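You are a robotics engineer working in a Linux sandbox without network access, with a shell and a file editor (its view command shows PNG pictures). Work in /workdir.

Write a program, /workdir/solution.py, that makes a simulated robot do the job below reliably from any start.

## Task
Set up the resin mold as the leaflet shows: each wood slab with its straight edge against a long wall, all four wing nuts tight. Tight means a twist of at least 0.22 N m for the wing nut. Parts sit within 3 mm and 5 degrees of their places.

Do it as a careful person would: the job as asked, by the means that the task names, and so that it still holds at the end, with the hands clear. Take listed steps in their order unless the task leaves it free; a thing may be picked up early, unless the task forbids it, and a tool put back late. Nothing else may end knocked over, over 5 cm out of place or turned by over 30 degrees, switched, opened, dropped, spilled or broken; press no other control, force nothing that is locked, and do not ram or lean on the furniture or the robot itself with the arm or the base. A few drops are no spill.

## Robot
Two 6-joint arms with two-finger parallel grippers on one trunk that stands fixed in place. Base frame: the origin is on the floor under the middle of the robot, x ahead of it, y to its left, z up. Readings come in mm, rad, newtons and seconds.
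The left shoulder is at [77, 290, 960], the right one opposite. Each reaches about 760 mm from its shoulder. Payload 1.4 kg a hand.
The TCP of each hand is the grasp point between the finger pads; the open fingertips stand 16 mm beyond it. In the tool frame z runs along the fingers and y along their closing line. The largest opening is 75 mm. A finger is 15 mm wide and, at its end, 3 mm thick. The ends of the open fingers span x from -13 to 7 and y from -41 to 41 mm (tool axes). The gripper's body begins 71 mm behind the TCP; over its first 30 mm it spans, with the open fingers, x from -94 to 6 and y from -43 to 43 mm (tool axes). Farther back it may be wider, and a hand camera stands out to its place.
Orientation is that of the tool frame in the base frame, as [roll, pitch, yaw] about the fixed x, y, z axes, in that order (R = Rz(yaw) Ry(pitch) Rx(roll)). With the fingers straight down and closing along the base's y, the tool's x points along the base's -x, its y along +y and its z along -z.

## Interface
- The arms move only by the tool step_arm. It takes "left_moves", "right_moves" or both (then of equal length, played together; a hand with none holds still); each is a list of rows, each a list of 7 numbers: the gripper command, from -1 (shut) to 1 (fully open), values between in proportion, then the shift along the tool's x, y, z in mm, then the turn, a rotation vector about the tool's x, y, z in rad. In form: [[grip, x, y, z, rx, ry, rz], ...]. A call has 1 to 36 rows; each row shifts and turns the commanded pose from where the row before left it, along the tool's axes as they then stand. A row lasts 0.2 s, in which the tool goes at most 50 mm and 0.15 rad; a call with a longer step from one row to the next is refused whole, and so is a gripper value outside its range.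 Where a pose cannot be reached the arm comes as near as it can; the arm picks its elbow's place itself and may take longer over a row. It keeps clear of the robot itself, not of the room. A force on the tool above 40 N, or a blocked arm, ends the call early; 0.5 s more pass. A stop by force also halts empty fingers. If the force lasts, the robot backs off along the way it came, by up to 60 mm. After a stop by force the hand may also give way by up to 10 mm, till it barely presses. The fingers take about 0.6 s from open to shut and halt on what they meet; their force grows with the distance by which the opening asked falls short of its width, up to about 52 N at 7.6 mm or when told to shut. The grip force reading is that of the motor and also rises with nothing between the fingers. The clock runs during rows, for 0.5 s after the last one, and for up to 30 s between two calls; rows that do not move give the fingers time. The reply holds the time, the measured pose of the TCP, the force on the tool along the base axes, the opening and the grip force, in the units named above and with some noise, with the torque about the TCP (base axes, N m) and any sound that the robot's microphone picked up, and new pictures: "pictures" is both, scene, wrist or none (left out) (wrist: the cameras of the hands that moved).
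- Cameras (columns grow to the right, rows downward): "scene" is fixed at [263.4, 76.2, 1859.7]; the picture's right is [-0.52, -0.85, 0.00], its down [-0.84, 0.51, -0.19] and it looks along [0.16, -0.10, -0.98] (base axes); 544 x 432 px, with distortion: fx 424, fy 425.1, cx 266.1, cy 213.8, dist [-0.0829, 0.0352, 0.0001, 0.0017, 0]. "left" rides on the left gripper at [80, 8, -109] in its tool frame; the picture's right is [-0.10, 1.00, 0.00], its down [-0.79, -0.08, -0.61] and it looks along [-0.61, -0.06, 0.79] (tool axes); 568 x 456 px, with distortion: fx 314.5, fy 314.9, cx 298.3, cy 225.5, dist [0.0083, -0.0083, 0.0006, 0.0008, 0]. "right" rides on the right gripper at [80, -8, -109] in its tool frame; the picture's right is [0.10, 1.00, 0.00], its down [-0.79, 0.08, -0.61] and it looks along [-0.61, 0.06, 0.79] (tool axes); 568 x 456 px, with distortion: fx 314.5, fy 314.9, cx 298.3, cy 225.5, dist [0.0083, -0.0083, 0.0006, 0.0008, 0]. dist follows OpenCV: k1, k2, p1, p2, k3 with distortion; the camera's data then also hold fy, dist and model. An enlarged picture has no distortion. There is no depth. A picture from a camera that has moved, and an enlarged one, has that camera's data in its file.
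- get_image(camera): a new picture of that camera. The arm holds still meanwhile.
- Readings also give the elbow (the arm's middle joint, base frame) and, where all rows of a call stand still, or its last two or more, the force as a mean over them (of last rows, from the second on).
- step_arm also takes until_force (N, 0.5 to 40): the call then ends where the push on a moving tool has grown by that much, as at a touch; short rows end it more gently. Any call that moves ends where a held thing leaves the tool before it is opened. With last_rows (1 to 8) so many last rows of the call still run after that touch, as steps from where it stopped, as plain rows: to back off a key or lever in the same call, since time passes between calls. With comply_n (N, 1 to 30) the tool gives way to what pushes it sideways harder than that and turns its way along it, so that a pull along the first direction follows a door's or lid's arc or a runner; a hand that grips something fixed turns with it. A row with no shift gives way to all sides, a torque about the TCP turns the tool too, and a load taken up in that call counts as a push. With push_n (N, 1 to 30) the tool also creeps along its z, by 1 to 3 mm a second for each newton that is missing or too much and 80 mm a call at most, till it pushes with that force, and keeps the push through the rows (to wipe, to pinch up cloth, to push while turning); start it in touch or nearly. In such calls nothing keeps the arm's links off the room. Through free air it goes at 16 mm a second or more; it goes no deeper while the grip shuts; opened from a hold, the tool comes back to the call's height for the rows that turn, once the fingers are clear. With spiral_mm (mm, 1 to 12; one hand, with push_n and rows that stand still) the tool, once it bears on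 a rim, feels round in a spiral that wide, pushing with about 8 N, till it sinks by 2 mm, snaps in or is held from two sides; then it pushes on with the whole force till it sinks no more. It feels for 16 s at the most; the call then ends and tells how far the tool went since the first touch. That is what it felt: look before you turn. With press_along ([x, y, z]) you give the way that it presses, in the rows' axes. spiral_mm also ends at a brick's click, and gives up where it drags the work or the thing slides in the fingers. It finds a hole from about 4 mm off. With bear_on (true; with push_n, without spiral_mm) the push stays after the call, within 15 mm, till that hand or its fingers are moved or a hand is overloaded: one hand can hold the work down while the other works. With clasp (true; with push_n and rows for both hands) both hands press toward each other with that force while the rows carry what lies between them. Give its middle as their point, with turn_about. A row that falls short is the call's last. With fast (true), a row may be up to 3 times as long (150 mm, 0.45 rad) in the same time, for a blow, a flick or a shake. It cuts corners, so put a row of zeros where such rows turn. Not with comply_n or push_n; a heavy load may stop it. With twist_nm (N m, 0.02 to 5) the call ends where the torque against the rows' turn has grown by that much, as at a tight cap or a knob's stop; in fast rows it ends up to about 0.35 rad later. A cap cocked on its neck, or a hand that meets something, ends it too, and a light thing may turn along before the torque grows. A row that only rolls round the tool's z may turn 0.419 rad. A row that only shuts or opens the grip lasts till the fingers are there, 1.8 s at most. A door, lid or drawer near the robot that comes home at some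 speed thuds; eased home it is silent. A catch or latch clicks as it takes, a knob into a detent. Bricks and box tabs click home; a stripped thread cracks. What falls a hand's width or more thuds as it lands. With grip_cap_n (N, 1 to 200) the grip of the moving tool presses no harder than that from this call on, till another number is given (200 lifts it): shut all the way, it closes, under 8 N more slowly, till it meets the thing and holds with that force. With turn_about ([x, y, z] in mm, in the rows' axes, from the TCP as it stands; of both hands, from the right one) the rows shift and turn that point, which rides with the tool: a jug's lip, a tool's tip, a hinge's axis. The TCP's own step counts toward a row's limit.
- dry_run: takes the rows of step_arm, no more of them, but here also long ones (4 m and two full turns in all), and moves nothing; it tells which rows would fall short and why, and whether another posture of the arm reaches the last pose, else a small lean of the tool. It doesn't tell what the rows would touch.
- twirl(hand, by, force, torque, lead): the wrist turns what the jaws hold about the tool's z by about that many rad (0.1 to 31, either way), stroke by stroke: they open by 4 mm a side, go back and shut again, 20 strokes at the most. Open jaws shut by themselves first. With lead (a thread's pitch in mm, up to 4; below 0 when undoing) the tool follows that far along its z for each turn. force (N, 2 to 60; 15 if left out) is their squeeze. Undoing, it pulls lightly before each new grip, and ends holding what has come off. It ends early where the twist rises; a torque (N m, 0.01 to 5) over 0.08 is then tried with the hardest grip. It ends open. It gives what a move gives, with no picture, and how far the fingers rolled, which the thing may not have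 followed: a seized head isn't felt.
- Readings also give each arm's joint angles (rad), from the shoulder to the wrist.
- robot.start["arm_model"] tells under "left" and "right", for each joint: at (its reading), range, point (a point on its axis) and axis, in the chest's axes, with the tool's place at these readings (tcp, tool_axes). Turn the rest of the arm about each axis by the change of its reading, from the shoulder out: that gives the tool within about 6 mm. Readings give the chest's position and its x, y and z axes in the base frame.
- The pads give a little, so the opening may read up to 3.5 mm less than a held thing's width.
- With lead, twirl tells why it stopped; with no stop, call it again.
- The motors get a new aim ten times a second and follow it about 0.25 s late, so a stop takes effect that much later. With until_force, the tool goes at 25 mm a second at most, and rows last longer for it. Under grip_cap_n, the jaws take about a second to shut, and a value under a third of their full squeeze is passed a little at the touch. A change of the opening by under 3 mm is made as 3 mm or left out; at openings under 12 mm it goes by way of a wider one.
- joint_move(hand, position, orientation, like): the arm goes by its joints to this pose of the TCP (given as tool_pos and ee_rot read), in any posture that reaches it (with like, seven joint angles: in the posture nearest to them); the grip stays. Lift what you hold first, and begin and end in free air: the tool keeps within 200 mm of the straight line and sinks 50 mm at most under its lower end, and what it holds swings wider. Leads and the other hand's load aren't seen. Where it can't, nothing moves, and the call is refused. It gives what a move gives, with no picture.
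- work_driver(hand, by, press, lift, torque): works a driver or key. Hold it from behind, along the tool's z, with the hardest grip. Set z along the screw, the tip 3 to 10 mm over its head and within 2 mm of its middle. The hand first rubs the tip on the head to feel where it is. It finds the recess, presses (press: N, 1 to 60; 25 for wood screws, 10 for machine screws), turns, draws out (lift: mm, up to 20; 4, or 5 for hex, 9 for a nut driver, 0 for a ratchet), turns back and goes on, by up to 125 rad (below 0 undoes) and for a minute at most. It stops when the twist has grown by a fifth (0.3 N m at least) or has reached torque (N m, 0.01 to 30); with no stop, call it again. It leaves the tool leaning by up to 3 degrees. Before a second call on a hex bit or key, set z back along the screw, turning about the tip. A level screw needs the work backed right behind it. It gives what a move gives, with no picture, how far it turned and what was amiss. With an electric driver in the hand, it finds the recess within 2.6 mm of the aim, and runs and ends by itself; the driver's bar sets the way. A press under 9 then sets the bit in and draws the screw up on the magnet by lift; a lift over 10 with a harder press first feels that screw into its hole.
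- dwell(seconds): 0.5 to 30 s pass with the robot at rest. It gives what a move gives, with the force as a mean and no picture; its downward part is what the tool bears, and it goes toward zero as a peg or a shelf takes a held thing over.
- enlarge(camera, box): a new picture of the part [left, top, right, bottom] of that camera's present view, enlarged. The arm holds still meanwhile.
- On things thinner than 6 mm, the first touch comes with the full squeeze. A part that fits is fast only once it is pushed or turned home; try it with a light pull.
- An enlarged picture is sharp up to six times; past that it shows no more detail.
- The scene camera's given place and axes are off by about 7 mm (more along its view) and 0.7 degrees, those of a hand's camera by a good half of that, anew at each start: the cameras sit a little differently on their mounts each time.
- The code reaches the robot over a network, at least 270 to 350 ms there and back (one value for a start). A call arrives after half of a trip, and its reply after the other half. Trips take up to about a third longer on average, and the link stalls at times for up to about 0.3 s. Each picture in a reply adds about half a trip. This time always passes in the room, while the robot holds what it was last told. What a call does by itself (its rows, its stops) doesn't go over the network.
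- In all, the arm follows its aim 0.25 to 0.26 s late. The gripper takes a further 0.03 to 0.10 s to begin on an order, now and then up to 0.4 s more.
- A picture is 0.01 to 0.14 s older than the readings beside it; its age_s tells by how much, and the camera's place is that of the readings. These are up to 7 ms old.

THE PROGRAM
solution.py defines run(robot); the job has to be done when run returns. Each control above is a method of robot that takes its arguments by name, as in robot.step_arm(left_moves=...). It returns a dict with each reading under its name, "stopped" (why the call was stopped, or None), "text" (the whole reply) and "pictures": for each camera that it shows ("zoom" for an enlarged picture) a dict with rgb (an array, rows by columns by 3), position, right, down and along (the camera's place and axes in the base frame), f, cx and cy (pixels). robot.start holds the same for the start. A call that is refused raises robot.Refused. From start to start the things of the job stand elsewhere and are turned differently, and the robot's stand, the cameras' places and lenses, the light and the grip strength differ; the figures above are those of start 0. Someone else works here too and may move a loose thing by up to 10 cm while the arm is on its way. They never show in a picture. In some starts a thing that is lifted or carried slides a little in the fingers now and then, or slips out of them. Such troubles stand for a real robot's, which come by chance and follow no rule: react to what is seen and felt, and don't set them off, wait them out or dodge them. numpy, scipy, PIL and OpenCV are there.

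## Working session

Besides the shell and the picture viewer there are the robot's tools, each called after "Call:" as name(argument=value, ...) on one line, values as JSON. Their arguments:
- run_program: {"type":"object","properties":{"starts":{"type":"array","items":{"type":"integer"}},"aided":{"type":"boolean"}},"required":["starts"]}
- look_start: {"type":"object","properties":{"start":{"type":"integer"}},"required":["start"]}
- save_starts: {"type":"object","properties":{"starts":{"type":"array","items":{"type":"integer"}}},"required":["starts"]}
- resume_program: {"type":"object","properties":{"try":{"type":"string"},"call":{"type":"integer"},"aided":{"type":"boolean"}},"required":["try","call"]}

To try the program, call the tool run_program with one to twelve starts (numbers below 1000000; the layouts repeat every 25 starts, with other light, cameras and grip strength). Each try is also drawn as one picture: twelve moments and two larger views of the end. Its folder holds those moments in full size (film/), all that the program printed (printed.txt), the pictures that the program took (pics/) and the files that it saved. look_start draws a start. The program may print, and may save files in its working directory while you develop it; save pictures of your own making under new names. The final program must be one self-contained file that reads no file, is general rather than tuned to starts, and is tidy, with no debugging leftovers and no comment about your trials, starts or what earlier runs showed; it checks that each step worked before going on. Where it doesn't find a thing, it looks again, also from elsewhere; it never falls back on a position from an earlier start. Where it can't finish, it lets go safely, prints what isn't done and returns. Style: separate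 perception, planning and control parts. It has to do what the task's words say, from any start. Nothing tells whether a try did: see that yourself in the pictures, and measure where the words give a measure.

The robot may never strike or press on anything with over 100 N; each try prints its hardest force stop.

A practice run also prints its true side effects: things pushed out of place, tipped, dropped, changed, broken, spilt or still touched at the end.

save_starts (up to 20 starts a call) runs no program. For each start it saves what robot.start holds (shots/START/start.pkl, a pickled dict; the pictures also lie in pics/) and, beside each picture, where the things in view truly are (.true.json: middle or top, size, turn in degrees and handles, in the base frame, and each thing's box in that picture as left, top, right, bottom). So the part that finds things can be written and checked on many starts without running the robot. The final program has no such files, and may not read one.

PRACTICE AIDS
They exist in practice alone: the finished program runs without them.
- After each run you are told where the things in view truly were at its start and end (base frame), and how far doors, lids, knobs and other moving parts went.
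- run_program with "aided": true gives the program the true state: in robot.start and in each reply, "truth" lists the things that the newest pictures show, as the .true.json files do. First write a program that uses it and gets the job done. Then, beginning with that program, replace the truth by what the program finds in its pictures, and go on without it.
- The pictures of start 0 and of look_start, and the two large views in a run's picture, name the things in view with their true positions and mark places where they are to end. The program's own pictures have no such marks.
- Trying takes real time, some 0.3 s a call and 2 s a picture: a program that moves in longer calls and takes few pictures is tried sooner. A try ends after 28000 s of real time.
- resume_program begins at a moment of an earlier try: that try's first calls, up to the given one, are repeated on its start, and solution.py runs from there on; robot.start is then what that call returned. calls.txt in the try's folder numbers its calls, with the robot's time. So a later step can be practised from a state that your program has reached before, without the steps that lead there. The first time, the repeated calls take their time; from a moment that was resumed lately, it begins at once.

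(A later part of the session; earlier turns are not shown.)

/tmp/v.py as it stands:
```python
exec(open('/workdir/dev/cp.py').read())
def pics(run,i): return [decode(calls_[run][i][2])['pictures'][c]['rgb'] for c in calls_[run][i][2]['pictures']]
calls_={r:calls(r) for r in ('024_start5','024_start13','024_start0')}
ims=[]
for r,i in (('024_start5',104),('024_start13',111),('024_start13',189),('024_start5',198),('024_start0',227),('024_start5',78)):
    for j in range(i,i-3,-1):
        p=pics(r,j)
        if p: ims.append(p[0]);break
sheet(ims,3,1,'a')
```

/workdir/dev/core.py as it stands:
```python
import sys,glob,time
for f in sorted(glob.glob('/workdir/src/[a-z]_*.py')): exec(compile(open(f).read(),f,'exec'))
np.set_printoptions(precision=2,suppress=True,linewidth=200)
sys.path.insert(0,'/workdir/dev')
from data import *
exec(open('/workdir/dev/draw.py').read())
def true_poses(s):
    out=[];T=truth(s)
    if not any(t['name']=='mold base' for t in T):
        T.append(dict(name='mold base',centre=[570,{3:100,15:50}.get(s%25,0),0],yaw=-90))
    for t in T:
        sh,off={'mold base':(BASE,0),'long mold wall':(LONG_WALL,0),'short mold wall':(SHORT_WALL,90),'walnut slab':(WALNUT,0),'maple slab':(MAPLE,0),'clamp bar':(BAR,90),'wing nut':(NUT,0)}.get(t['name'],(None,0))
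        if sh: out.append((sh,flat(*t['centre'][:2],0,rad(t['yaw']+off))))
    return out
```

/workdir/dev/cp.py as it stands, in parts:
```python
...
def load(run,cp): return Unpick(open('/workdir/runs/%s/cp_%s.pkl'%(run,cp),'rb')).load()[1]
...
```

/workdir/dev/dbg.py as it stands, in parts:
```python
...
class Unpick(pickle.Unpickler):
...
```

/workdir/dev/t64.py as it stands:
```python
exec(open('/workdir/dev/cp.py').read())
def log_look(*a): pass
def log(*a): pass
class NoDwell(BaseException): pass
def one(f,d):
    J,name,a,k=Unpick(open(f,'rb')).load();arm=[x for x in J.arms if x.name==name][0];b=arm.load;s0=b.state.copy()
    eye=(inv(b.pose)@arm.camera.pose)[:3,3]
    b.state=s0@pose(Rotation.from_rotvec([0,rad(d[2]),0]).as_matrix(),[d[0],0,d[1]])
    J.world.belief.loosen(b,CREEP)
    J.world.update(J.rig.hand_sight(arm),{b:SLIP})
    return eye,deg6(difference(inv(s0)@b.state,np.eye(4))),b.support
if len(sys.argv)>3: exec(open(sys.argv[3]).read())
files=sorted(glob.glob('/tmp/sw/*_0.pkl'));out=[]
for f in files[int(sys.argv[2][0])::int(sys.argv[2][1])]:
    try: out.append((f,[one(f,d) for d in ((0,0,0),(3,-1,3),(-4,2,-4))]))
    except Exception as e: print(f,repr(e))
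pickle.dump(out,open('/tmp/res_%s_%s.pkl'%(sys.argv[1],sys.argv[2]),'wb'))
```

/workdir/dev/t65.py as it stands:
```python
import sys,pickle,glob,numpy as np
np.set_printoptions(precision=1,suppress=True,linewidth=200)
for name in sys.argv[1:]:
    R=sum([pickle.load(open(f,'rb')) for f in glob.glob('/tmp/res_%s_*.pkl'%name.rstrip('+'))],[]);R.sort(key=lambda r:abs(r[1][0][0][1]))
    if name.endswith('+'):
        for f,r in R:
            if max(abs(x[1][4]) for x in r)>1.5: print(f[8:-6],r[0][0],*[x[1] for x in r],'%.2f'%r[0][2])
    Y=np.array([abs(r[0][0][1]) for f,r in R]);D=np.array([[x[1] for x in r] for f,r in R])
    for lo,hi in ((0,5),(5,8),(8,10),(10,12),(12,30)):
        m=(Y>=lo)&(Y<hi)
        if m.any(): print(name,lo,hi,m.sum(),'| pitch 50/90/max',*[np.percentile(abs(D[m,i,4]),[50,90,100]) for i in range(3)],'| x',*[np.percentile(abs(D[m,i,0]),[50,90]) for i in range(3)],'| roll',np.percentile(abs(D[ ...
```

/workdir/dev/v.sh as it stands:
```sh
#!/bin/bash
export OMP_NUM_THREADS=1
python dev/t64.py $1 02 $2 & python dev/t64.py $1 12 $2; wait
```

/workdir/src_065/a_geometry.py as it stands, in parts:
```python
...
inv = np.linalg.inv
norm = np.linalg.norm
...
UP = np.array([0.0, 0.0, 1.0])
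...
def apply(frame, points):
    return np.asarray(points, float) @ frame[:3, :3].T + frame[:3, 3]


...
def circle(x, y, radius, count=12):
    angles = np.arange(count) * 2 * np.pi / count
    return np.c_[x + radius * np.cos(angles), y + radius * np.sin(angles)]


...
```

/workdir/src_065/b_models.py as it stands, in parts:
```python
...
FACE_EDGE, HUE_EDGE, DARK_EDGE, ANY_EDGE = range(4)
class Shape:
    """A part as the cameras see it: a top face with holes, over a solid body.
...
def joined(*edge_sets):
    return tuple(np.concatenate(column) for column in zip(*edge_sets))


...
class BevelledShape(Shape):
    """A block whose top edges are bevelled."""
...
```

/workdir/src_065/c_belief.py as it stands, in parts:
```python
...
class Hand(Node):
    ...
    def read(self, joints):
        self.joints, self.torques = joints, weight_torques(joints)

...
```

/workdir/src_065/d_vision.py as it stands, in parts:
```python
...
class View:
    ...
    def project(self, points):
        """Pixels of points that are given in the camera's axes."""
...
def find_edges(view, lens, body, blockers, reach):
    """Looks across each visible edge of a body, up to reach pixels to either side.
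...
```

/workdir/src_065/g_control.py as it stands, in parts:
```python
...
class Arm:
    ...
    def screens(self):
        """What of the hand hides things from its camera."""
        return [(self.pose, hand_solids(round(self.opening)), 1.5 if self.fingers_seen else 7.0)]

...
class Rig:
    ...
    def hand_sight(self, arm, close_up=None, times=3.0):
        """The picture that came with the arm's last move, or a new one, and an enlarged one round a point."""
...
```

```bash
cd /workdir; cat > dev/t66.py <<'EOF'
exec(open('/workdir/dev/cp.py').read())
def log_look(*a): pass
def log(*a): pass
R=sum([pickle.load(open(f,'rb')) for f in glob.glob('/tmp/res_base_*.pkl')],[])
R.sort(key=lambda r:-abs(r[1][0][1][4]))
if len(sys.argv)>2: exec(open(sys.argv[2]).read())
ims=[]
for i in map(int,sys.argv[1].split(',')):
    f=R[i][0]
    J,name,a,k=Unpick(open(f,'rb')).load();arm=[x for x in J.arms if x.name==name][0];body=arm.load
    sight=J.rig.hand_sight(arm);v=sight.views[0]
    print(f,(inv(body.pose)@arm.camera.pose)[:3,3],R[i][1][0][1])
    k=2.5;im=cv2.resize(v.rgb.astype(np.uint8),None,fx=k,fy=k,interpolation=cv2.INTER_CUBIC)
    raw=im.copy()
    e=find_edges(v,arm.camera.pose,body,sight.screens(),3)
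    T=inv(arm.camera.pose)@body.pose
    for p in v.project(apply(T,e[0])): cv2.circle(im,(int(round(p[0]*k+(k-1)/2)),int(round(p[1]*k+(k-1)/2))),1,(255,0,0),-1)
    ims+=[raw[:,int(225*k):int(365*k)],im[:,int(225*k):int(365*k)]]
cv2.imwrite('/workdir/view/z.png',np.hstack(ims)[:,:,::-1])
EOF
python dev/t66.py 0,3,100
```

```text
/tmp/sw/068_start270_112_0.pkl [-78.8  13.5 130.2] [ 0.3 -0.9 -2.2 -2.  -4.8  0.9]
/tmp/sw/068_start265_112_0.pkl [-81.1  10.6 127.9] [ 1.4 -0.6 -1.4 -1.1 -2.9  0.5]
/tmp/sw/047_start139_051_0.pkl [-79.   -4.1 126.6] [-0.   0.  -0.2 -0.  -0.2 -0.1]
```

View /workdir/view/z.png

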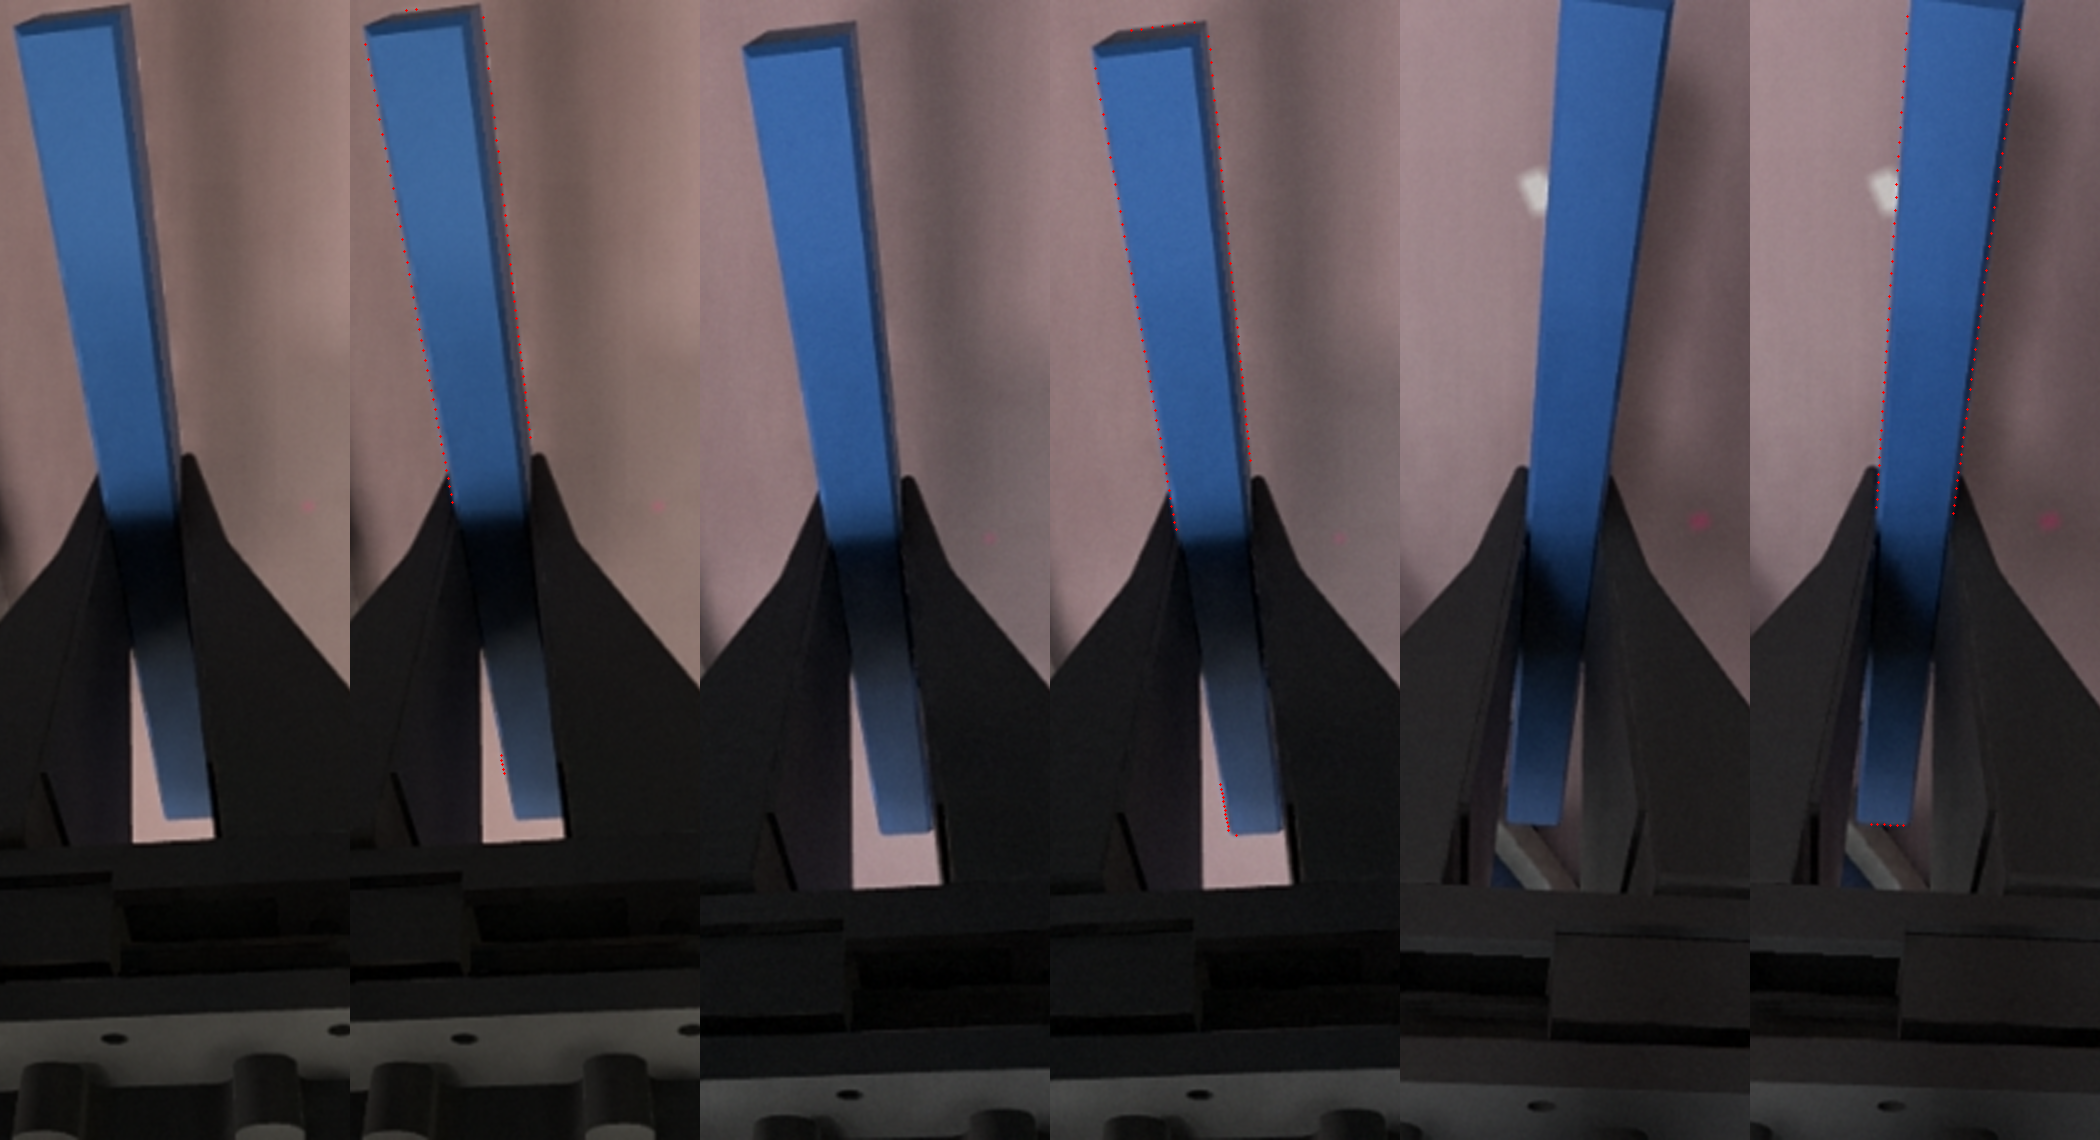

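```bash
cd /workdir; cat > /tmp/pA.py <<'EOF'
def edges(self, eye):
    shoulder = self.rim + self.BEVEL * (self.outward - UP)
    rays = (eye - shoulder) / norm(eye - shoulder, axis=1, keepdims=True)
    side, bevel = ((rays * way).sum(axis=1, keepdims=True) for way in (self.outward, self.outward + UP))
    outer = np.where(side > 0.15, shoulder * [1, 1, 0], np.where(bevel > 0, shoulder, self.rim))
    return joined((outer, np.cross(UP, self.outward), self.outward, np.full(len(outer), HUE_EDGE)),
                  [column[side[:, 0] > 0.15] for column in Shape.edges(self, eye)])
BevelledShape.edges = edges
EOF
cat > /tmp/pB.py <<'EOF'
def edges(self, eye):
    shoulder = self.rim + self.BEVEL * (self.outward - UP)
    distance = norm(eye - shoulder, axis=1, keepdims=True)
    side, bevel = (((eye - shoulder) / distance * way).sum(axis=1, keepdims=True) for way in (self.outward, self.outward + UP))
    blurred = side * self.height < 0.003 * distance
    foot = shoulder * np.where(blurred, [1, 1, 0.5], [1, 1, 0])
    grazed = ~blurred & (side < 0.15)
    outer = np.where((side > 0) & ~grazed, foot, np.where(bevel > 0, shoulder, self.rim))
    t = np.cross(UP, self.outward)
    return joined((outer, t, self.outward, np.full(len(outer), HUE_EDGE)),
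                  [column[grazed[:, 0]] for column in (foot, t, self.outward, np.full(len(outer), ANY_EDGE))],
                  [column[side[:, 0] > 0.15] for column in Shape.edges(self, eye)])
BevelledShape.edges = edges
EOF
cat > /tmp/pC.py <<'EOF'
def edges(self, eye):
    shoulder = self.rim + self.BEVEL * (self.outward - UP)
    distance = norm(eye - shoulder, axis=1, keepdims=True)
    side, bevel = (((eye - shoulder) / distance * way).sum(axis=1, keepdims=True) for way in (self.outward, self.outward + UP))
    blurred = side * self.height < 0.003 * distance
    foot = shoulder * np.where(blurred, [1, 1, 0.5], [1, 1, 0])
    grazed = ~blurred & (side < 0.15)
    outer = np.where((side > 0) & ~grazed, foot, np.where(bevel > 0, shoulder, self.rim))
    t = np.cross(UP, self.outward)
    return joined((outer, t, self.outward, np.full(len(outer), HUE_EDGE)),
                  [column[side[:, 0] > 0.15] for column in Shape.edges(self, eye)])
BevelledShape.edges = edges
EOF
for v in A B C; do dev/v.sh $v /tmp/p$v.py; done; python dev/t65.py A B C
```

```text
A 0 5 18 | pitch 50/90/max [0.2 0.6 0.7] [1.2 1.6 1.9] [1.8 2.4 2.8] | x [0.3 0.9] [3.1 3.2] [4.2 4.6] | roll [0. 0.] sup 0.99
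A 5 8 65 | pitch 50/90/max [0.4 1.1 3.7] [1.3 2.9 4.2] [1.9 2.8 5.2] | x [0.3 1.4] [3.  3.3] [4.1 4.6] | roll [0.1 0.1] sup 0.98
A 8 10 36 | pitch 50/90/max [1.3 1.9 2.3] [2.4 3.4 4.3] [2.1 3.4 4.4] | x [0.3 1.4] [2.8 3.3] [4.  4.4] | roll [0.2 0.3] sup 0.98
A 10 12 21 | pitch 50/90/max [0.7 2.8 8.1] [1.8 5.2 8.7] [2.3 3.6 7.7] | x [0.6 1.7] [2.8 3.2] [4.  4.4] | roll [0.3 0.7] sup 0.93
A 12 30 11 | pitch 50/90/max [0.2 2.2 2.4] [1.5 3.2 3.8] [2.3 2.6 5.1] | x [0.1 0.6] [3.  3.1] [4. 4.] | roll [0.  0.1] sup 0.98
B 0 5 18 | pitch 50/90/max [0.2 0.6 0.7] [1.1 1.6 1.9] [1.8 2.4 2.8] | x [0.3 0.9] [2.9 3.2] [4.4 4.6] | roll [0. 0.] sup 0.97
B 5 8 65 | pitch 50/90/max [0.3 1.  3.8] [1.2 3.  4.2] [1.9 3.1 5.4] | x [0.3 0.8] [2.8 3.2] [4.1 4.6] | roll [0.1 0.7] sup 0.97
B 8 10 36 | pitch 50/90/max [0.9 1.6 2.4] [2.1 3.3 3.7] [1.9 3.3 3.7] | x [0.3 0.9] [2.9 3.2] [4.1 4.5] | roll [1.  1.3] sup 0.98
B 10 12 21 | pitch 50/90/max [0.3 1.6 2.6] [2.7 4.5 4.9] [2.  3.2 4.5] | x [0.3 1.2] [2.7 3.1] [4.  4.3] | roll [0.7 1.4] sup 0.94
B 12 30 11 | pitch 50/90/max [0.4 2.4 2.6] [1.4 3.2 3.9] [2.2 2.5 5.1] | x [0.2 0.6] [2.6 3. ] [4.  4.3] | roll [0.3 0.4] sup 0.98
C 0 5 18 | pitch 50/90/max [0.2 0.6 0.7] [1.2 1.6 1.9] [1.8 2.4 2.8] | x [0.3 0.9] [3.1 3.2] [4.2 4.6] | roll [0. 0.] sup 0.99
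C 5 8 65 | pitch 50/90/max [0.3 0.9 3.7] [1.3 3.  4.2] [1.9 3.  5.2] | x [0.3 1.5] [3.  3.3] [4.1 4.6] | roll [0.1 0.2] sup 0.98
C 8 10 36 | pitch 50/90/max [1.3 1.9 2.3] [2.4 3.4 4.3] [2.1 3.4 4.4] | x [0.4 1.3] [2.8 3.3] [4.  4.4] | roll [0.2 0.3] sup 0.98
C 10 12 21 | pitch 50/90/max [0.7 2.8 8.1] [1.8 5.2 8.7] [2.3 3.6 7.7] | x [0.6 1.7] [2.8 3.2] [4.  4.4] | roll [0.3 0.7] sup 0.93
C 12 30 11 | pitch 50/90/max [0.2 2.2 2.4] [1.5 3.2 4. ] [2.3 2.6 5.1] | x [0.1 0.6] [3.  3.1] [4. 4.] | roll [0.  0.1] sup 0.98
```

```bash
cd /workdir; cat src/h_handling.py
```

```text
# ======================================================================================
# Control: looking, taking, carrying and fitting
# ======================================================================================
IN_HAND = spread([1.5, 0.5, 1.5], [0.7, 2.0, 0.7])
CREEP = spread([0.8, 0.1, 0.8], [0.15, 1.0, 0.15])
SLIP = spread([10, 0.5, 6], [1, 8, 1])
PUSHED = on_plane(30, 8)
QUICK = dict(pace=46, turn_pace=0.143)
ROLLING = dict(fast=True, pace=15, turn_pace=0.3)
GENTLE, UNCAPPED = 6, 200  # N; a hard grip would shoot a lying nut away
THREAD_PITCH = 1.25
TIGHT = 0.6  # N m as read: well over the twist that is asked for, with the wrist's friction on top
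ROUND_WINGS = 54.0  # the opening at which the fingers pass the wings


class Handler:
    """The skills that the job is made of."""

    def __init__(self, robot):
        self.world = World()
        self.rig = Rig(robot, self.world)
        self.arms, self.base = self.rig.arms, self.world.base

    # ---- looking ----
    def look(self, arm, doubts=None, wide=False, close_up=None):
        """Updates the map from the hand's camera; looks once more if little agrees, as the arm may have swung."""
        world, doubts = self.world, dict(doubts or {})
        if arm.load is not None:
            world.belief.loosen(arm.load, CREEP)
            doubts[arm.load] = SLIP
        before = world.belief.save()
        for again in (False, True):
            if again:
                world.belief.restore(before)
                self.rig.call("dwell", seconds=0.5)
            sight = self.rig.hand_sight(arm, close_up)
            if not arm.fingers_seen and arm.load is None and arm.opening > 40:
                arm.calibrate_camera(sight)
                before = world.belief.save()
            world.update(sight, doubts, wide)
            log_look(self, arm, sight)
            seen, share = world.agreement()
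            if share > 0.6 or seen < 30:
                break
        if share > 0.5 and arm.load is None:
            missing = world.drop_missing(sight)
            if missing: log('  MISSING', [b.shape.name for b in missing])
            world.discover(sight, {body.shape for body in missing})
        return sight

    def survey(self):
        """Parks the arms and searches the scene camera's pictures for what is lost."""
        world, rig = self.world, self.rig
        for arm in self.arms:
            self.park(arm)
        if world.outline is None:
            world.find_outline(rig.scene_sight())
        area = np.array([(x, y, world.level + 10) for x in range(230, 800, 20) for y in range(-560, 740, 20)])
        sight = rig.scene_sight(area[world.on_table(area) > 25])
        if world.known():
            world.update(sight, {self.base: PUSHED})
            world.drop_missing(sight)
        world.discover(sight)
        world.refine(sight)
        log('survey', 'lost', [b.shape.name for b in world.lost()])
        return sight

    def search(self, shape):
        """Looks for a lost part: with the scene camera, then all over the table with those of the hands."""
        count = len(self.world.lost(shape))
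        for body in self.world.lost(shape):
            body.fallen = True
        self.survey()
        for arm in self.arms:
            for tool in lookouts(arm.hand):
                if len(self.world.lost(shape)) < count:
                    return
                arm.order = FULL_OPENING
                self.go_over(arm, tool, 0)
                self.world.discover(self.look(arm), [shape], least=0.62)

    def calibrate(self):
        """Looks at the parts from several postures of each arm, which tells how its readings are off."""
        centre = self.base.pose[:3, 3]
        for arm in self.arms:
            for count, (back, aside, height, lean, roll) in enumerate(
                    [(170, 40, 220, 12, 0), (170, 270, 220, 10, 0), (130, 170, 140, 5, 75), (150, 120, 140, 5, -75),
                     (120, 20, 130, 22, 20)]):
                point = centre + [-back, SIDE[arm.name] * aside, height]
                tool = drawn_in(arm.hand, hanging(arm.hand, point, rad(lean), rad(roll)))
                arm.travel([arm.hand.joints_for(tool)], look=True, **QUICK)
                sight = self.look(arm, wide=count < 2)
                if count < 2:
                    self.world.discover(sight)
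            self.park(arm)

    # ---- moving ----
    def park(self, arm):
        if not arm.parked:
            tool = parking_pose(arm.hand, self.rig.scene_camera.pose[:3, 3])
            arm.travel(route(self.world, arm, tool), **QUICK)
            arm.parked = True

    def go_over(self, arm, tool, least):
        """Brings the hand, clear of everything, to at least so many mm over a pose."""
        for other in self.arms:
            if other is not arm:
                self.park(other)
        above = hover(arm.hand, Relief(self.world), arm.points(), tool, least)
        if above is None:
            raise Mishap("there is no room over the place")
        arm.travel(route(self.world, arm, above), look=True, **({} if arm.load else QUICK))

    def rise(self, arm, least=30):
        """Lifts the hand till it is clear of everything, and a load also of what stands beside it."""
        start, relief, margins = arm.pose, Relief(self.world), (24, 12) if arm.load else (12,)
        aboves = [*(hover(arm.hand, relief, arm.points(), start, least, margin) for margin in margins),
                  *(drawn_in(arm.hand, raised(start, height)) for height in (90, 60, 30)), raised(start, 30)]
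        above = next(above for above in aboves if above is not None)
        arm.move(raised(start, 0.6 * (above - start)[2, 3]), above, pace=20, look=True)

    def lower(self, arm, tool, height):
        """Brings the fingertips down from so high over a pose, between things."""
        over = raised(tool, height)
        arm.move(over, pace=20)
        arm.settle(over, 1.5, 3.0, 2)
        log('  over', deg6(arm.miss(over)))
        if norm(arm.miss(over)[:2]) > 7:
            raise Mishap("the fingers did not get over their place")
        arm.move(tool, pace=10, learn=0)
        if arm.miss(tool)[2] < -2.5:
            arm.move(raised(tool, max(-4, arm.miss(tool)[2] / 2)), pace=10, learn=0)
        log('  lower', deg6(arm.miss(tool)))
        if arm.miss(tool)[2] < -5:
            raise Mishap("the fingers did not get down")

    # ---- taking and letting go ----
    def sight_part(self, arm, body, tool, opening):
        """Looks at a part from over a pose of the tool, and returns that pose as the part is then seen."""
        world, shape, expected, arm.order = self.world, body.shape, body.pose, opening
        self.go_over(arm, tool, 40)
        watched, nut = self.base if body.parent is self.base else body, shape.kind is NUT
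        world.belief.loosen(watched, on_plane(2, 2))
        sight = self.look(arm, {watched: PUSHED}, close_up=body.pose[:3, 3] if nut else None)
        least = (0.75 + 0.1 * (shape.kind in SLAB_PLACES)) if body.fallen else 0.68 if nut else 0.5
        maybe_other = shape is LONG_WALL and norm((body.pose - expected)[:3, 3]) > 15  # it may face the other way
        if watched is body and body.parent is not None and (maybe_other or not world.confirms(body, least)):
            world.find_again(sight, body)
        moved = difference(body.pose, expected)
        if body.parent is None or body.shape is not shape or norm(moved[:3]) > 15 or norm(moved[3:]) > 0.3:
            raise Mishap(f"the {shape.name} is not where it was")
        tool = body.pose @ inv(expected) @ tool
        if norm((arm.hand.pose_at(arm.hand.joints_for(tool)) - tool)[:3, 3]) > 1.5:
            raise Mishap(f"the {shape.name} lies beyond the reach of this grasp")
        return tool

    def grip(self, arm, body, grasp, frame):
        """Shuts the fingers on a part that is at the frame."""
        arm.set_opening(0, grip_cap_n=GENTLE if body.shape in LYING[NUT] else UNCAPPED)
        log('  shut', arm.opening, grasp.width, deg6(difference(grasp.tool, pose(DOWN)))[3:])
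        if not grasp.spans[0] < arm.opening < grasp.spans[1]:
            raise Mishap(f"the fingers did not close on the {body.shape.name}")
        local = inv(grasp.tool)
        local = nudged(local, difference(inv(arm.pose) @ frame, local) * [1, 0, 1, 0, 1, 0])
        self.world.attach(body, arm.hand, local, IN_HAND)
        arm.load, body.shape = body, grasp.shape

    def take(self, arm, body, grasp):
        tool = self.sight_part(arm, body, body.pose @ grasp.tool, grasp.opening)
        try:
            self.lower(arm, tool, body.shape.top)
            if body.shape in LYING[NUT] and grasp.exact:
                arm.press([tool], (0, 0, -2.5), pace=4)  # one wing is so low that the fingertips must touch the table
            self.grip(arm, body, grasp, body.pose)
        except Mishap:
            self.world.lose(body, fallen=True)
            raise
        self.rise(arm)
        self.check_load(arm)
        log('  held', deg6(difference(body.state, inv(grasp.tool))))

    def check_load(self, arm, doubts=None):
        if arm.opening < 1.2:
            raise Mishap(f"the {arm.load.shape.name} slipped from the fingers")
        self.look(arm, doubts)

    def let_go(self, arm, opening):
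        arm.relax()
        arm.set_opening(opening, grip_cap_n=UNCAPPED)
        arm.load = None

    def set_down(self, arm, place):
        body = arm.load
        self.go_over(arm, arm.carrying(place), 20)
        self.check_load(arm)
        arm.move(arm.carrying(raised(place, 5)), pace=15)
        for force in (2, 4):
            arm.press([arm.carrying(place)], (0, 0, -force), pace=4)
            if (body.pose - place)[2, 3] < 2.5:
                break
        log('  down', deg6(difference(body.pose, place)))
        frame, nut = body.pose, body.shape.kind is NUT
        self.let_go(arm, 52 if nut else arm.opening + 16)
        self.world.lay(body, frame, 2, 1.5)
        self.rise(arm)
        sight = self.look(arm, {body: on_plane(6, 4)}, close_up=frame[:3, 3] if nut and body.fallen else None)
        if nut and body.parent is not None and not self.world.confirms(body, 0.75):
            self.world.find_again(sight, body)

    def tip_up(self, arm, place):
        """Lets go of a lying nut in a pose from which it comes to rest more upright."""
        nut = arm.load
        self.world.attach(nut, arm.hand, inv(arm.pose) @ nut.upright_pose, 2 * IN_HAND)
        place, nut.shape = place @ nut.shape.upright, NUT
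        self.set_down(arm, place)

    def back_off(self, arm, opening):
        self.let_go(arm, opening)
        arm.move(slid(arm.pose, z=-60), pace=20)

    def hand_over(self, giver, place):
        """Passes a lying part to the other hand, which sets it on the table a quarter turn more upright."""
        body, taker = giver.load, next(arm for arm in self.arms if arm is not giver)
        self.go_over(giver, giver.carrying(place), 0)
        self.check_load(giver)
        grasp = plan_handover(giver, taker)
        if grasp is None:
            raise Mishap(f"the other hand cannot take the {body.shape.name}")
        tool, taker.order = body.upright_pose @ grasp.tool, grasp.opening
        taker.travel(route(self.world, taker, slid(tool, z=-70)))
        try:
            taker.move(slid(tool, z=-35), pace=20)
            taker.move(tool, pace=10, learn=0)
            log('  meet', deg6(taker.miss(tool)), grasp.tool[0, 3])
            self.grip(taker, body, grasp, body.upright_pose)
        except Mishap:
            self.back_off(taker, grasp.opening)
            self.park(taker)
            raise
        self.world.belief.loosen(body, 2 * IN_HAND)
        self.back_off(giver, giver.opening + 10)
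        self.park(giver)
        self.put_away(taker)
        if body.shape.righted is None:
            self.world.lose(body)  # which way round it stands has to be seen anew

    def rake(self, body):
        """Pulls a part that is out of reach nearer."""
        plan = plan_rake(self.world, self.arms, body)
        if plan is None:
            self.world.lose(body, fallen=True)
            raise Mishap(f"the {body.shape.name} is out of reach")
        arm, start, end = plan
        way = (end - start)[:3, 3]
        start = self.sight_part(arm, body, start, 50)
        self.lower(arm, start, body.shape.top)
        arm.press([shifted(start, way * share) for share in np.linspace(0.1, 1, 10)], way / norm(way), pace=12)
        moved = (arm.pose - start)[:3, 3] * [1, 1, 0]
        arm.move(shifted(arm.pose, -way / norm(way) * (6 + body.shape.height)), pace=15, learn=0)
        self.world.lay(body, shifted(body.pose, moved * max(0, 1 - 10 / norm(moved))), 12, 10)
        self.rise(arm, 60)
        self.look(arm, {body: PUSHED})
        log('  raked', moved, body.support)

    def put_away(self, arm):
        """Sets what the hand holds down on the nearest free piece of table."""
        relief, fingers = Relief(self.world), hand_points(round(min(FULL_OPENING, arm.opening + 16)))
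        proud = np.clip(1.5 - apply(inv(arm.load.state), fingers)[:, 2].min(), 0, 8)  # the fingertips may stand out
        places = [raised(place, proud) for place in free_places(self.world, relief, arm.load.shape)]

        def cost(place):
            way = difference(place, arm.load.pose) * np.repeat([0.01, 1], 3)
            return strain(arm.hand, arm.carrying(place)) + norm(way) + 2 * peril(self.world, [place[:3, 3]])[0]

        place = cheapest((cost(place), place) for place in places
                         if relief.clearance(apply(arm.carrying(place), fingers), 4) > 1)
        if place is None:
            raise Mishap(f"there is no place to put the {arm.load.shape.name} down")
        self.set_down(arm, place)

    def shed(self, arm):
        """Lets go, just over the free table, of a part that could not be set down on its underside."""
        body, relief = arm.load, Relief(self.world)
        tools = [place @ grasps(body.shape)[0].tool for place in free_places(self.world, relief, body.shape)]
        tool = cheapest((strain(arm.hand, tool) + norm((tool - arm.pose)[:3, 3]) / 100
                         - min(self.world.on_table([tool[:3, 3]])[0], 120) / 30, tool) for tool in tools)
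        tool = raised(tool, 8 - relief.clearance(apply(tool, arm.points()), 4))
        self.go_over(arm, tool, 20)
        arm.move(tool, pace=10)
        self.let_go(arm, FULL_OPENING)
        self.world.lose(body, fallen=True)
        self.rise(arm, 50)

    def free_hands(self):
        """After a mishap: puts down what is still held, and lifts the hands clear."""
        for arm in self.arms:
            if arm.load is not None:
                arm.set_opening(0)
            if arm.load is not None and arm.opening < 1.2:
                log('  ALERT dropped', arm.load.shape.name, arm.load.pose[:3, 3])
                self.world.lose(arm.load, fallen=True)
                arm.load = None
            if arm.load is not None:
                arm.relax()
                self.rise(arm, 15)
                try:
                    self.put_away(arm)
                finally:
                    if arm.load is not None:
                        self.shed(arm)
            elif not arm.parked:
                self.let_go(arm, min(FULL_OPENING, arm.opening + 8))
                self.rise(arm, 0)

    # ---- fitting ----
    def offset(self, body, local):
        """How a part lies against a place on the base, in the place's axes."""
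        return difference(inv(self.base.pose @ local) @ body.pose, np.eye(4))

    def line_up(self, arm, local, height):
        """Brings what the hand holds to just over a place on the base, by sight."""
        self.go_over(arm, arm.carrying(self.base.pose @ local), height + 12)
        self.world.belief.loosen(self.base, on_plane(1, 0.5))
        self.check_load(arm, {self.base: PUSHED})
        if not self.world.confirms(self.base, 0.5):
            raise Mishap("the base is not where it was")
        for _ in range(4):
            arm.move(arm.carrying(self.base.pose @ raised(local, height)), pace=10, learn=0.5, look=True)
            self.check_load(arm)
            off = self.offset(arm.load, raised(local, height))
            log('  line', deg6(off))
            if norm(off[:2]) < 1.4 and abs(off[2]) < 3 and norm(off[3:]) < 0.012:
                break

    def work_in(self, arm, local, entry, force=2.5):
        """Bears lightly on the rim and circles ever wider till the part sinks in.

        The aim makes up for any drift, and leads a part that goes between others toward its end that has dipped in.
        """
        place, bias = self.base.pose @ raised(local, entry), np.zeros(6)
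        angles = np.linspace(0, 4 * np.pi, 13)
        circling = np.c_[np.cos(angles), np.sin(angles), np.zeros((13, 3)), rad(0.3) * np.sin(1.5 * angles)]
        circling *= np.minimum(1, 3 * np.sin(angles / 4))[:, None]
        for radius in (1.5, 2, 2.5, 3, 3.5, 4, 5):
            twists = bias + radius * circling - [0, 0, 3, 0, 0, 0]
            arm.press([arm.carrying(nudged(place, twist)) for twist in twists], (0, 0, -force))
            off = difference(arm.load.pose, place)
            log('  work', deg6(self.offset(arm.load, raised(local, entry))))
            if off[2] < (-3.5 if arm.load.shape is NUT else -5):
                return True
            bias -= off * [1, 1, 0, 0, 0, 0.5]
            if not arm.load.shape.holes:
                bias[:2] -= np.clip(200 * arm.load.pose[2, 0], -2.5, 2.5) * arm.load.pose[:2, 0]
        return False

    def push_home(self, arm, local):
        body, place = arm.load, self.base.pose @ local
        for force in (2, 5, 8):
            heights = [*np.arange(self.offset(body, local)[2] - 3, 0, -4), 0, 0, 0]
            wiggling = [place @ flat(0, 0, z, 0.006 * (-1) ** i) for i, z in enumerate(heights)]
            arm.press([arm.carrying(frame) for frame in wiggling], (0, 0, -force))
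            log('  home', deg6(self.offset(body, local)))
            if self.offset(body, local)[2] < 2.5:
                return True
        return False

    def insert(self, arm, local, entry):
        """Brings what the hand holds into its place, which it enters from so many mm above."""
        for _ in range(2):
            self.line_up(arm, local, entry + 4)
            if self.work_in(arm, local, entry) and (arm.load.shape is NUT or self.push_home(arm, local)):
                return
            arm.relax()
            self.rise(arm, 10)
        raise Mishap(f"the {arm.load.shape.name} did not go in")

    def leave_mounted(self, arm, local, opening):
        world, body = self.world, arm.load
        self.let_go(arm, opening)
        play = on_plane(2, 1) if body.shape in SLAB_PLACES else on_plane(0.5, 0.3)
        for other in world.mounted():
            world.belief.loosen(other, on_plane(0.25, 0.1))
        world.attach(body, self.base, local, play)
        world.belief.loosen(self.base, on_plane(1.5, 0.5))
        self.rise(arm)
        sight = self.look(arm, {self.base: on_plane(6, 3)} | ({body: 3 * play} if body.shape in SLAB_PLACES else {}))
        log('  mounted', body.shape.name, deg6(self.offset(body, local)), body.seen, body.support, world.facing(sight, body))
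        astray = body.seen > 40 and body.support < 0.35
        if body.shape is LONG_WALL and not astray:
            astray = (world.facing(sight, body) or world.facing(self.survey(), body)) < 0
        if astray:
            world.lose(body, fallen=True)
            raise Mishap(f"the {body.shape.name} is not in its place")

    def nudge(self, slab, x):
        """Pushes a slab against its wall with the shut fingers."""
        plan = plan_nudge(self.world, self.arms, slab, x)
        if plan is None:
            raise Mishap(f"there is no room beside the {slab.shape.name}")
        arm, start, end = plan
        way = (end - start)[:3, 3]
        start = self.sight_part(arm, slab, start, 0)
        self.lower(arm, start, WALL_HEIGHT)
        arm.press([shifted(start, way * share) for share in (0.2, 0.4, 0.6, 0.8, 0.9, 1, 1)], 2.5 * way / norm(way))
        log('  nudge', deg6(arm.miss(shifted(start, way))))
        arm.press([shifted(start, way - 9 * way / norm(way))], pace=8)
        self.world.attach(slab, self.base, slid(SLAB_PLACES[slab.shape], 0, 1, 0), on_plane(2.5, 1.2))
        self.world.belief.loosen(self.base, on_plane(1.5, 0.5))
        self.rise(arm, 50)
        self.look(arm, {slab: on_plane(6, 2)})
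        log('  nudged', deg6(self.offset(slab, SLAB_PLACES[slab.shape])), slab.seen, slab.support)

    def tow(self, goal, slack=6.0):
        """Slides the base over the table to within slack mm of the goal, holding a part that is mounted on it."""
        world, base = self.world, self.base
        plan = plan_tow(world, self.arms, goal)
        if plan is None:
            raise Mishap("the base is out of reach")
        arm, handle, grasp = plan
        self.lower(arm, self.sight_part(arm, handle, handle.pose @ grasp.tool, grasp.opening), handle.shape.top)
        arm.set_opening(0)
        grip, effort = inv(base.pose) @ arm.pose, 3.0 + len(world.mounted()) / 2
        try:
            for _ in range(14):
                start, end = arm.pose, goal @ grip
                way = (end - start)[:3, 3] * [1, 1, 0]
                log('  tow', way[:2], effort, deg6(arm.miss(end))[2:])
                if norm(way) < slack:
                    break
                start, share = raised(start, (end - start)[2, 3]), min(1, 60 / norm(way))
                arm.press([blend(start, end, share * i / 8) for i in range(1, 9)], effort * way / norm(way), pace=15)
                lag = (blend(start, end, share) - arm.pose)[:3, 3] @ way / norm(way)
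                effort = np.clip(effort + 0.12 * lag, 2, 25)
        finally:
            world.lay(base, arm.pose @ inv(grip), 5, 2)
        self.let_go(arm, grasp.width + 10)
        self.rise(arm)
        self.look(arm, {base: PUSHED}, wide=True)
        log('  towed', deg6(difference(base.pose, goal)))

    # ---- screwing ----
    def round_hub(self, nut, yaw):
        """The tool's pose round the hub of a nut that is on its stud, at a yaw in the base's axes."""
        x, y, z = nut.state[:3, 3]
        return self.base.pose @ flat(x, y, max(z, BAR_TOP) + NUT.tip_height + FINGERTIP, yaw) @ pose(DOWN)

    def tool_yaw(self, arm, middle):
        return middle + wrap(yaw_of(inv(self.base.pose) @ arm.pose @ pose(DOWN)) - middle)

    def along_wings(self, nut, middle):
        """The yaw at which a stroke round the middle one starts, with the fingers along the wings."""
        return middle + 0.3 + wrap(yaw_of(nut.state) - middle - 0.3, np.pi)

    def stroke(self, arm, nut, middle):
        """Grips the hub and turns it to a quarter turn past the middle yaw; tells whether the nut came tight."""
        first, last, bearing = self.tool_yaw(arm, middle), middle - np.pi / 2, (0, 0, -1.5)
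        speed = ROLLING if nut.state[2, 3] > BAR_TOP + 1.2 else dict(pace=15, turn_pace=0.14)
        yaws = np.linspace(first, last, 2 + int(abs(first - last) / 0.27))
        arm.press([self.round_hub(nut, yaw) for yaw in yaws[1:]], bearing, opening=0, twist_nm=0.3, **speed)
        if not 10 < arm.opening < 24:
            raise Mishap("the fingers are not on the nut's hub")
        yaw = self.tool_yaw(arm, middle)
        while yaw > last + 0.1 and arm.twist < TIGHT:
            yaw = max(last, yaw - 0.18)
            arm.press([self.round_hub(nut, yaw)], bearing, turn_pace=0.1)
            log('    twist', np.degrees(yaw - self.tool_yaw(arm, middle)), arm.twist * 100)
        turn = self.tool_yaw(arm, middle) - first
        nut.state = nut.state @ flat(0, 0, THREAD_PITCH * turn / (2 * np.pi), turn)
        log('  stroke', nut.state[2, 3] - BAR_TOP, np.degrees(turn), arm.opening, deg6(arm.miss(self.round_hub(nut, yaw)))[:3], arm.twist * 100)
        return arm.twist >= TIGHT

    def screw(self, arm, nut, middle):
        """Runs the nut between the fingers down its stud in half turns, till it is tight."""
        for count in range(30):
            if self.stroke(arm, nut, middle):
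                return
            look, yaws = count % 4 == 0, np.linspace(self.tool_yaw(arm, middle), self.along_wings(nut, middle), 10)
            arm.travel([arm.hand.joints_for(self.round_hub(nut, yaw)) for yaw in yaws[1:]], opening=ROUND_WINGS,
                       look=look, fast=True, pace=20, turn_pace=0.41)
            if look:
                self.watch_nut(arm, nut)
            start = self.round_hub(nut, self.along_wings(nut, middle))
            arm.settle(start, 2.0, 1.5, 2, turn=0.1)
            if norm(arm.miss(start)[:3]) > 6:
                raise Mishap("the fingers did not get back round the nut")
        raise Mishap("the nut does not come tight")

    def watch_nut(self, arm, nut):
        """Sees how the wings of a nut on its stud stand, and how far down it is."""
        world = self.world
        world.belief.loosen(self.base, on_plane(0.5, 0.2))
        sight = self.look(arm, {self.base: on_plane(8, 3)}, close_up=nut.pose[:3, 3])
        world.align_wings(sight, nut)
        world.belief.loosen(nut, spread([0, 0, 0.7], [0, 0, 5]))
        world.refine(sight, (4, 2.5))
        log('  nut seen', nut.state[2, 3] - BAR_TOP, nut.seen, nut.support)
```

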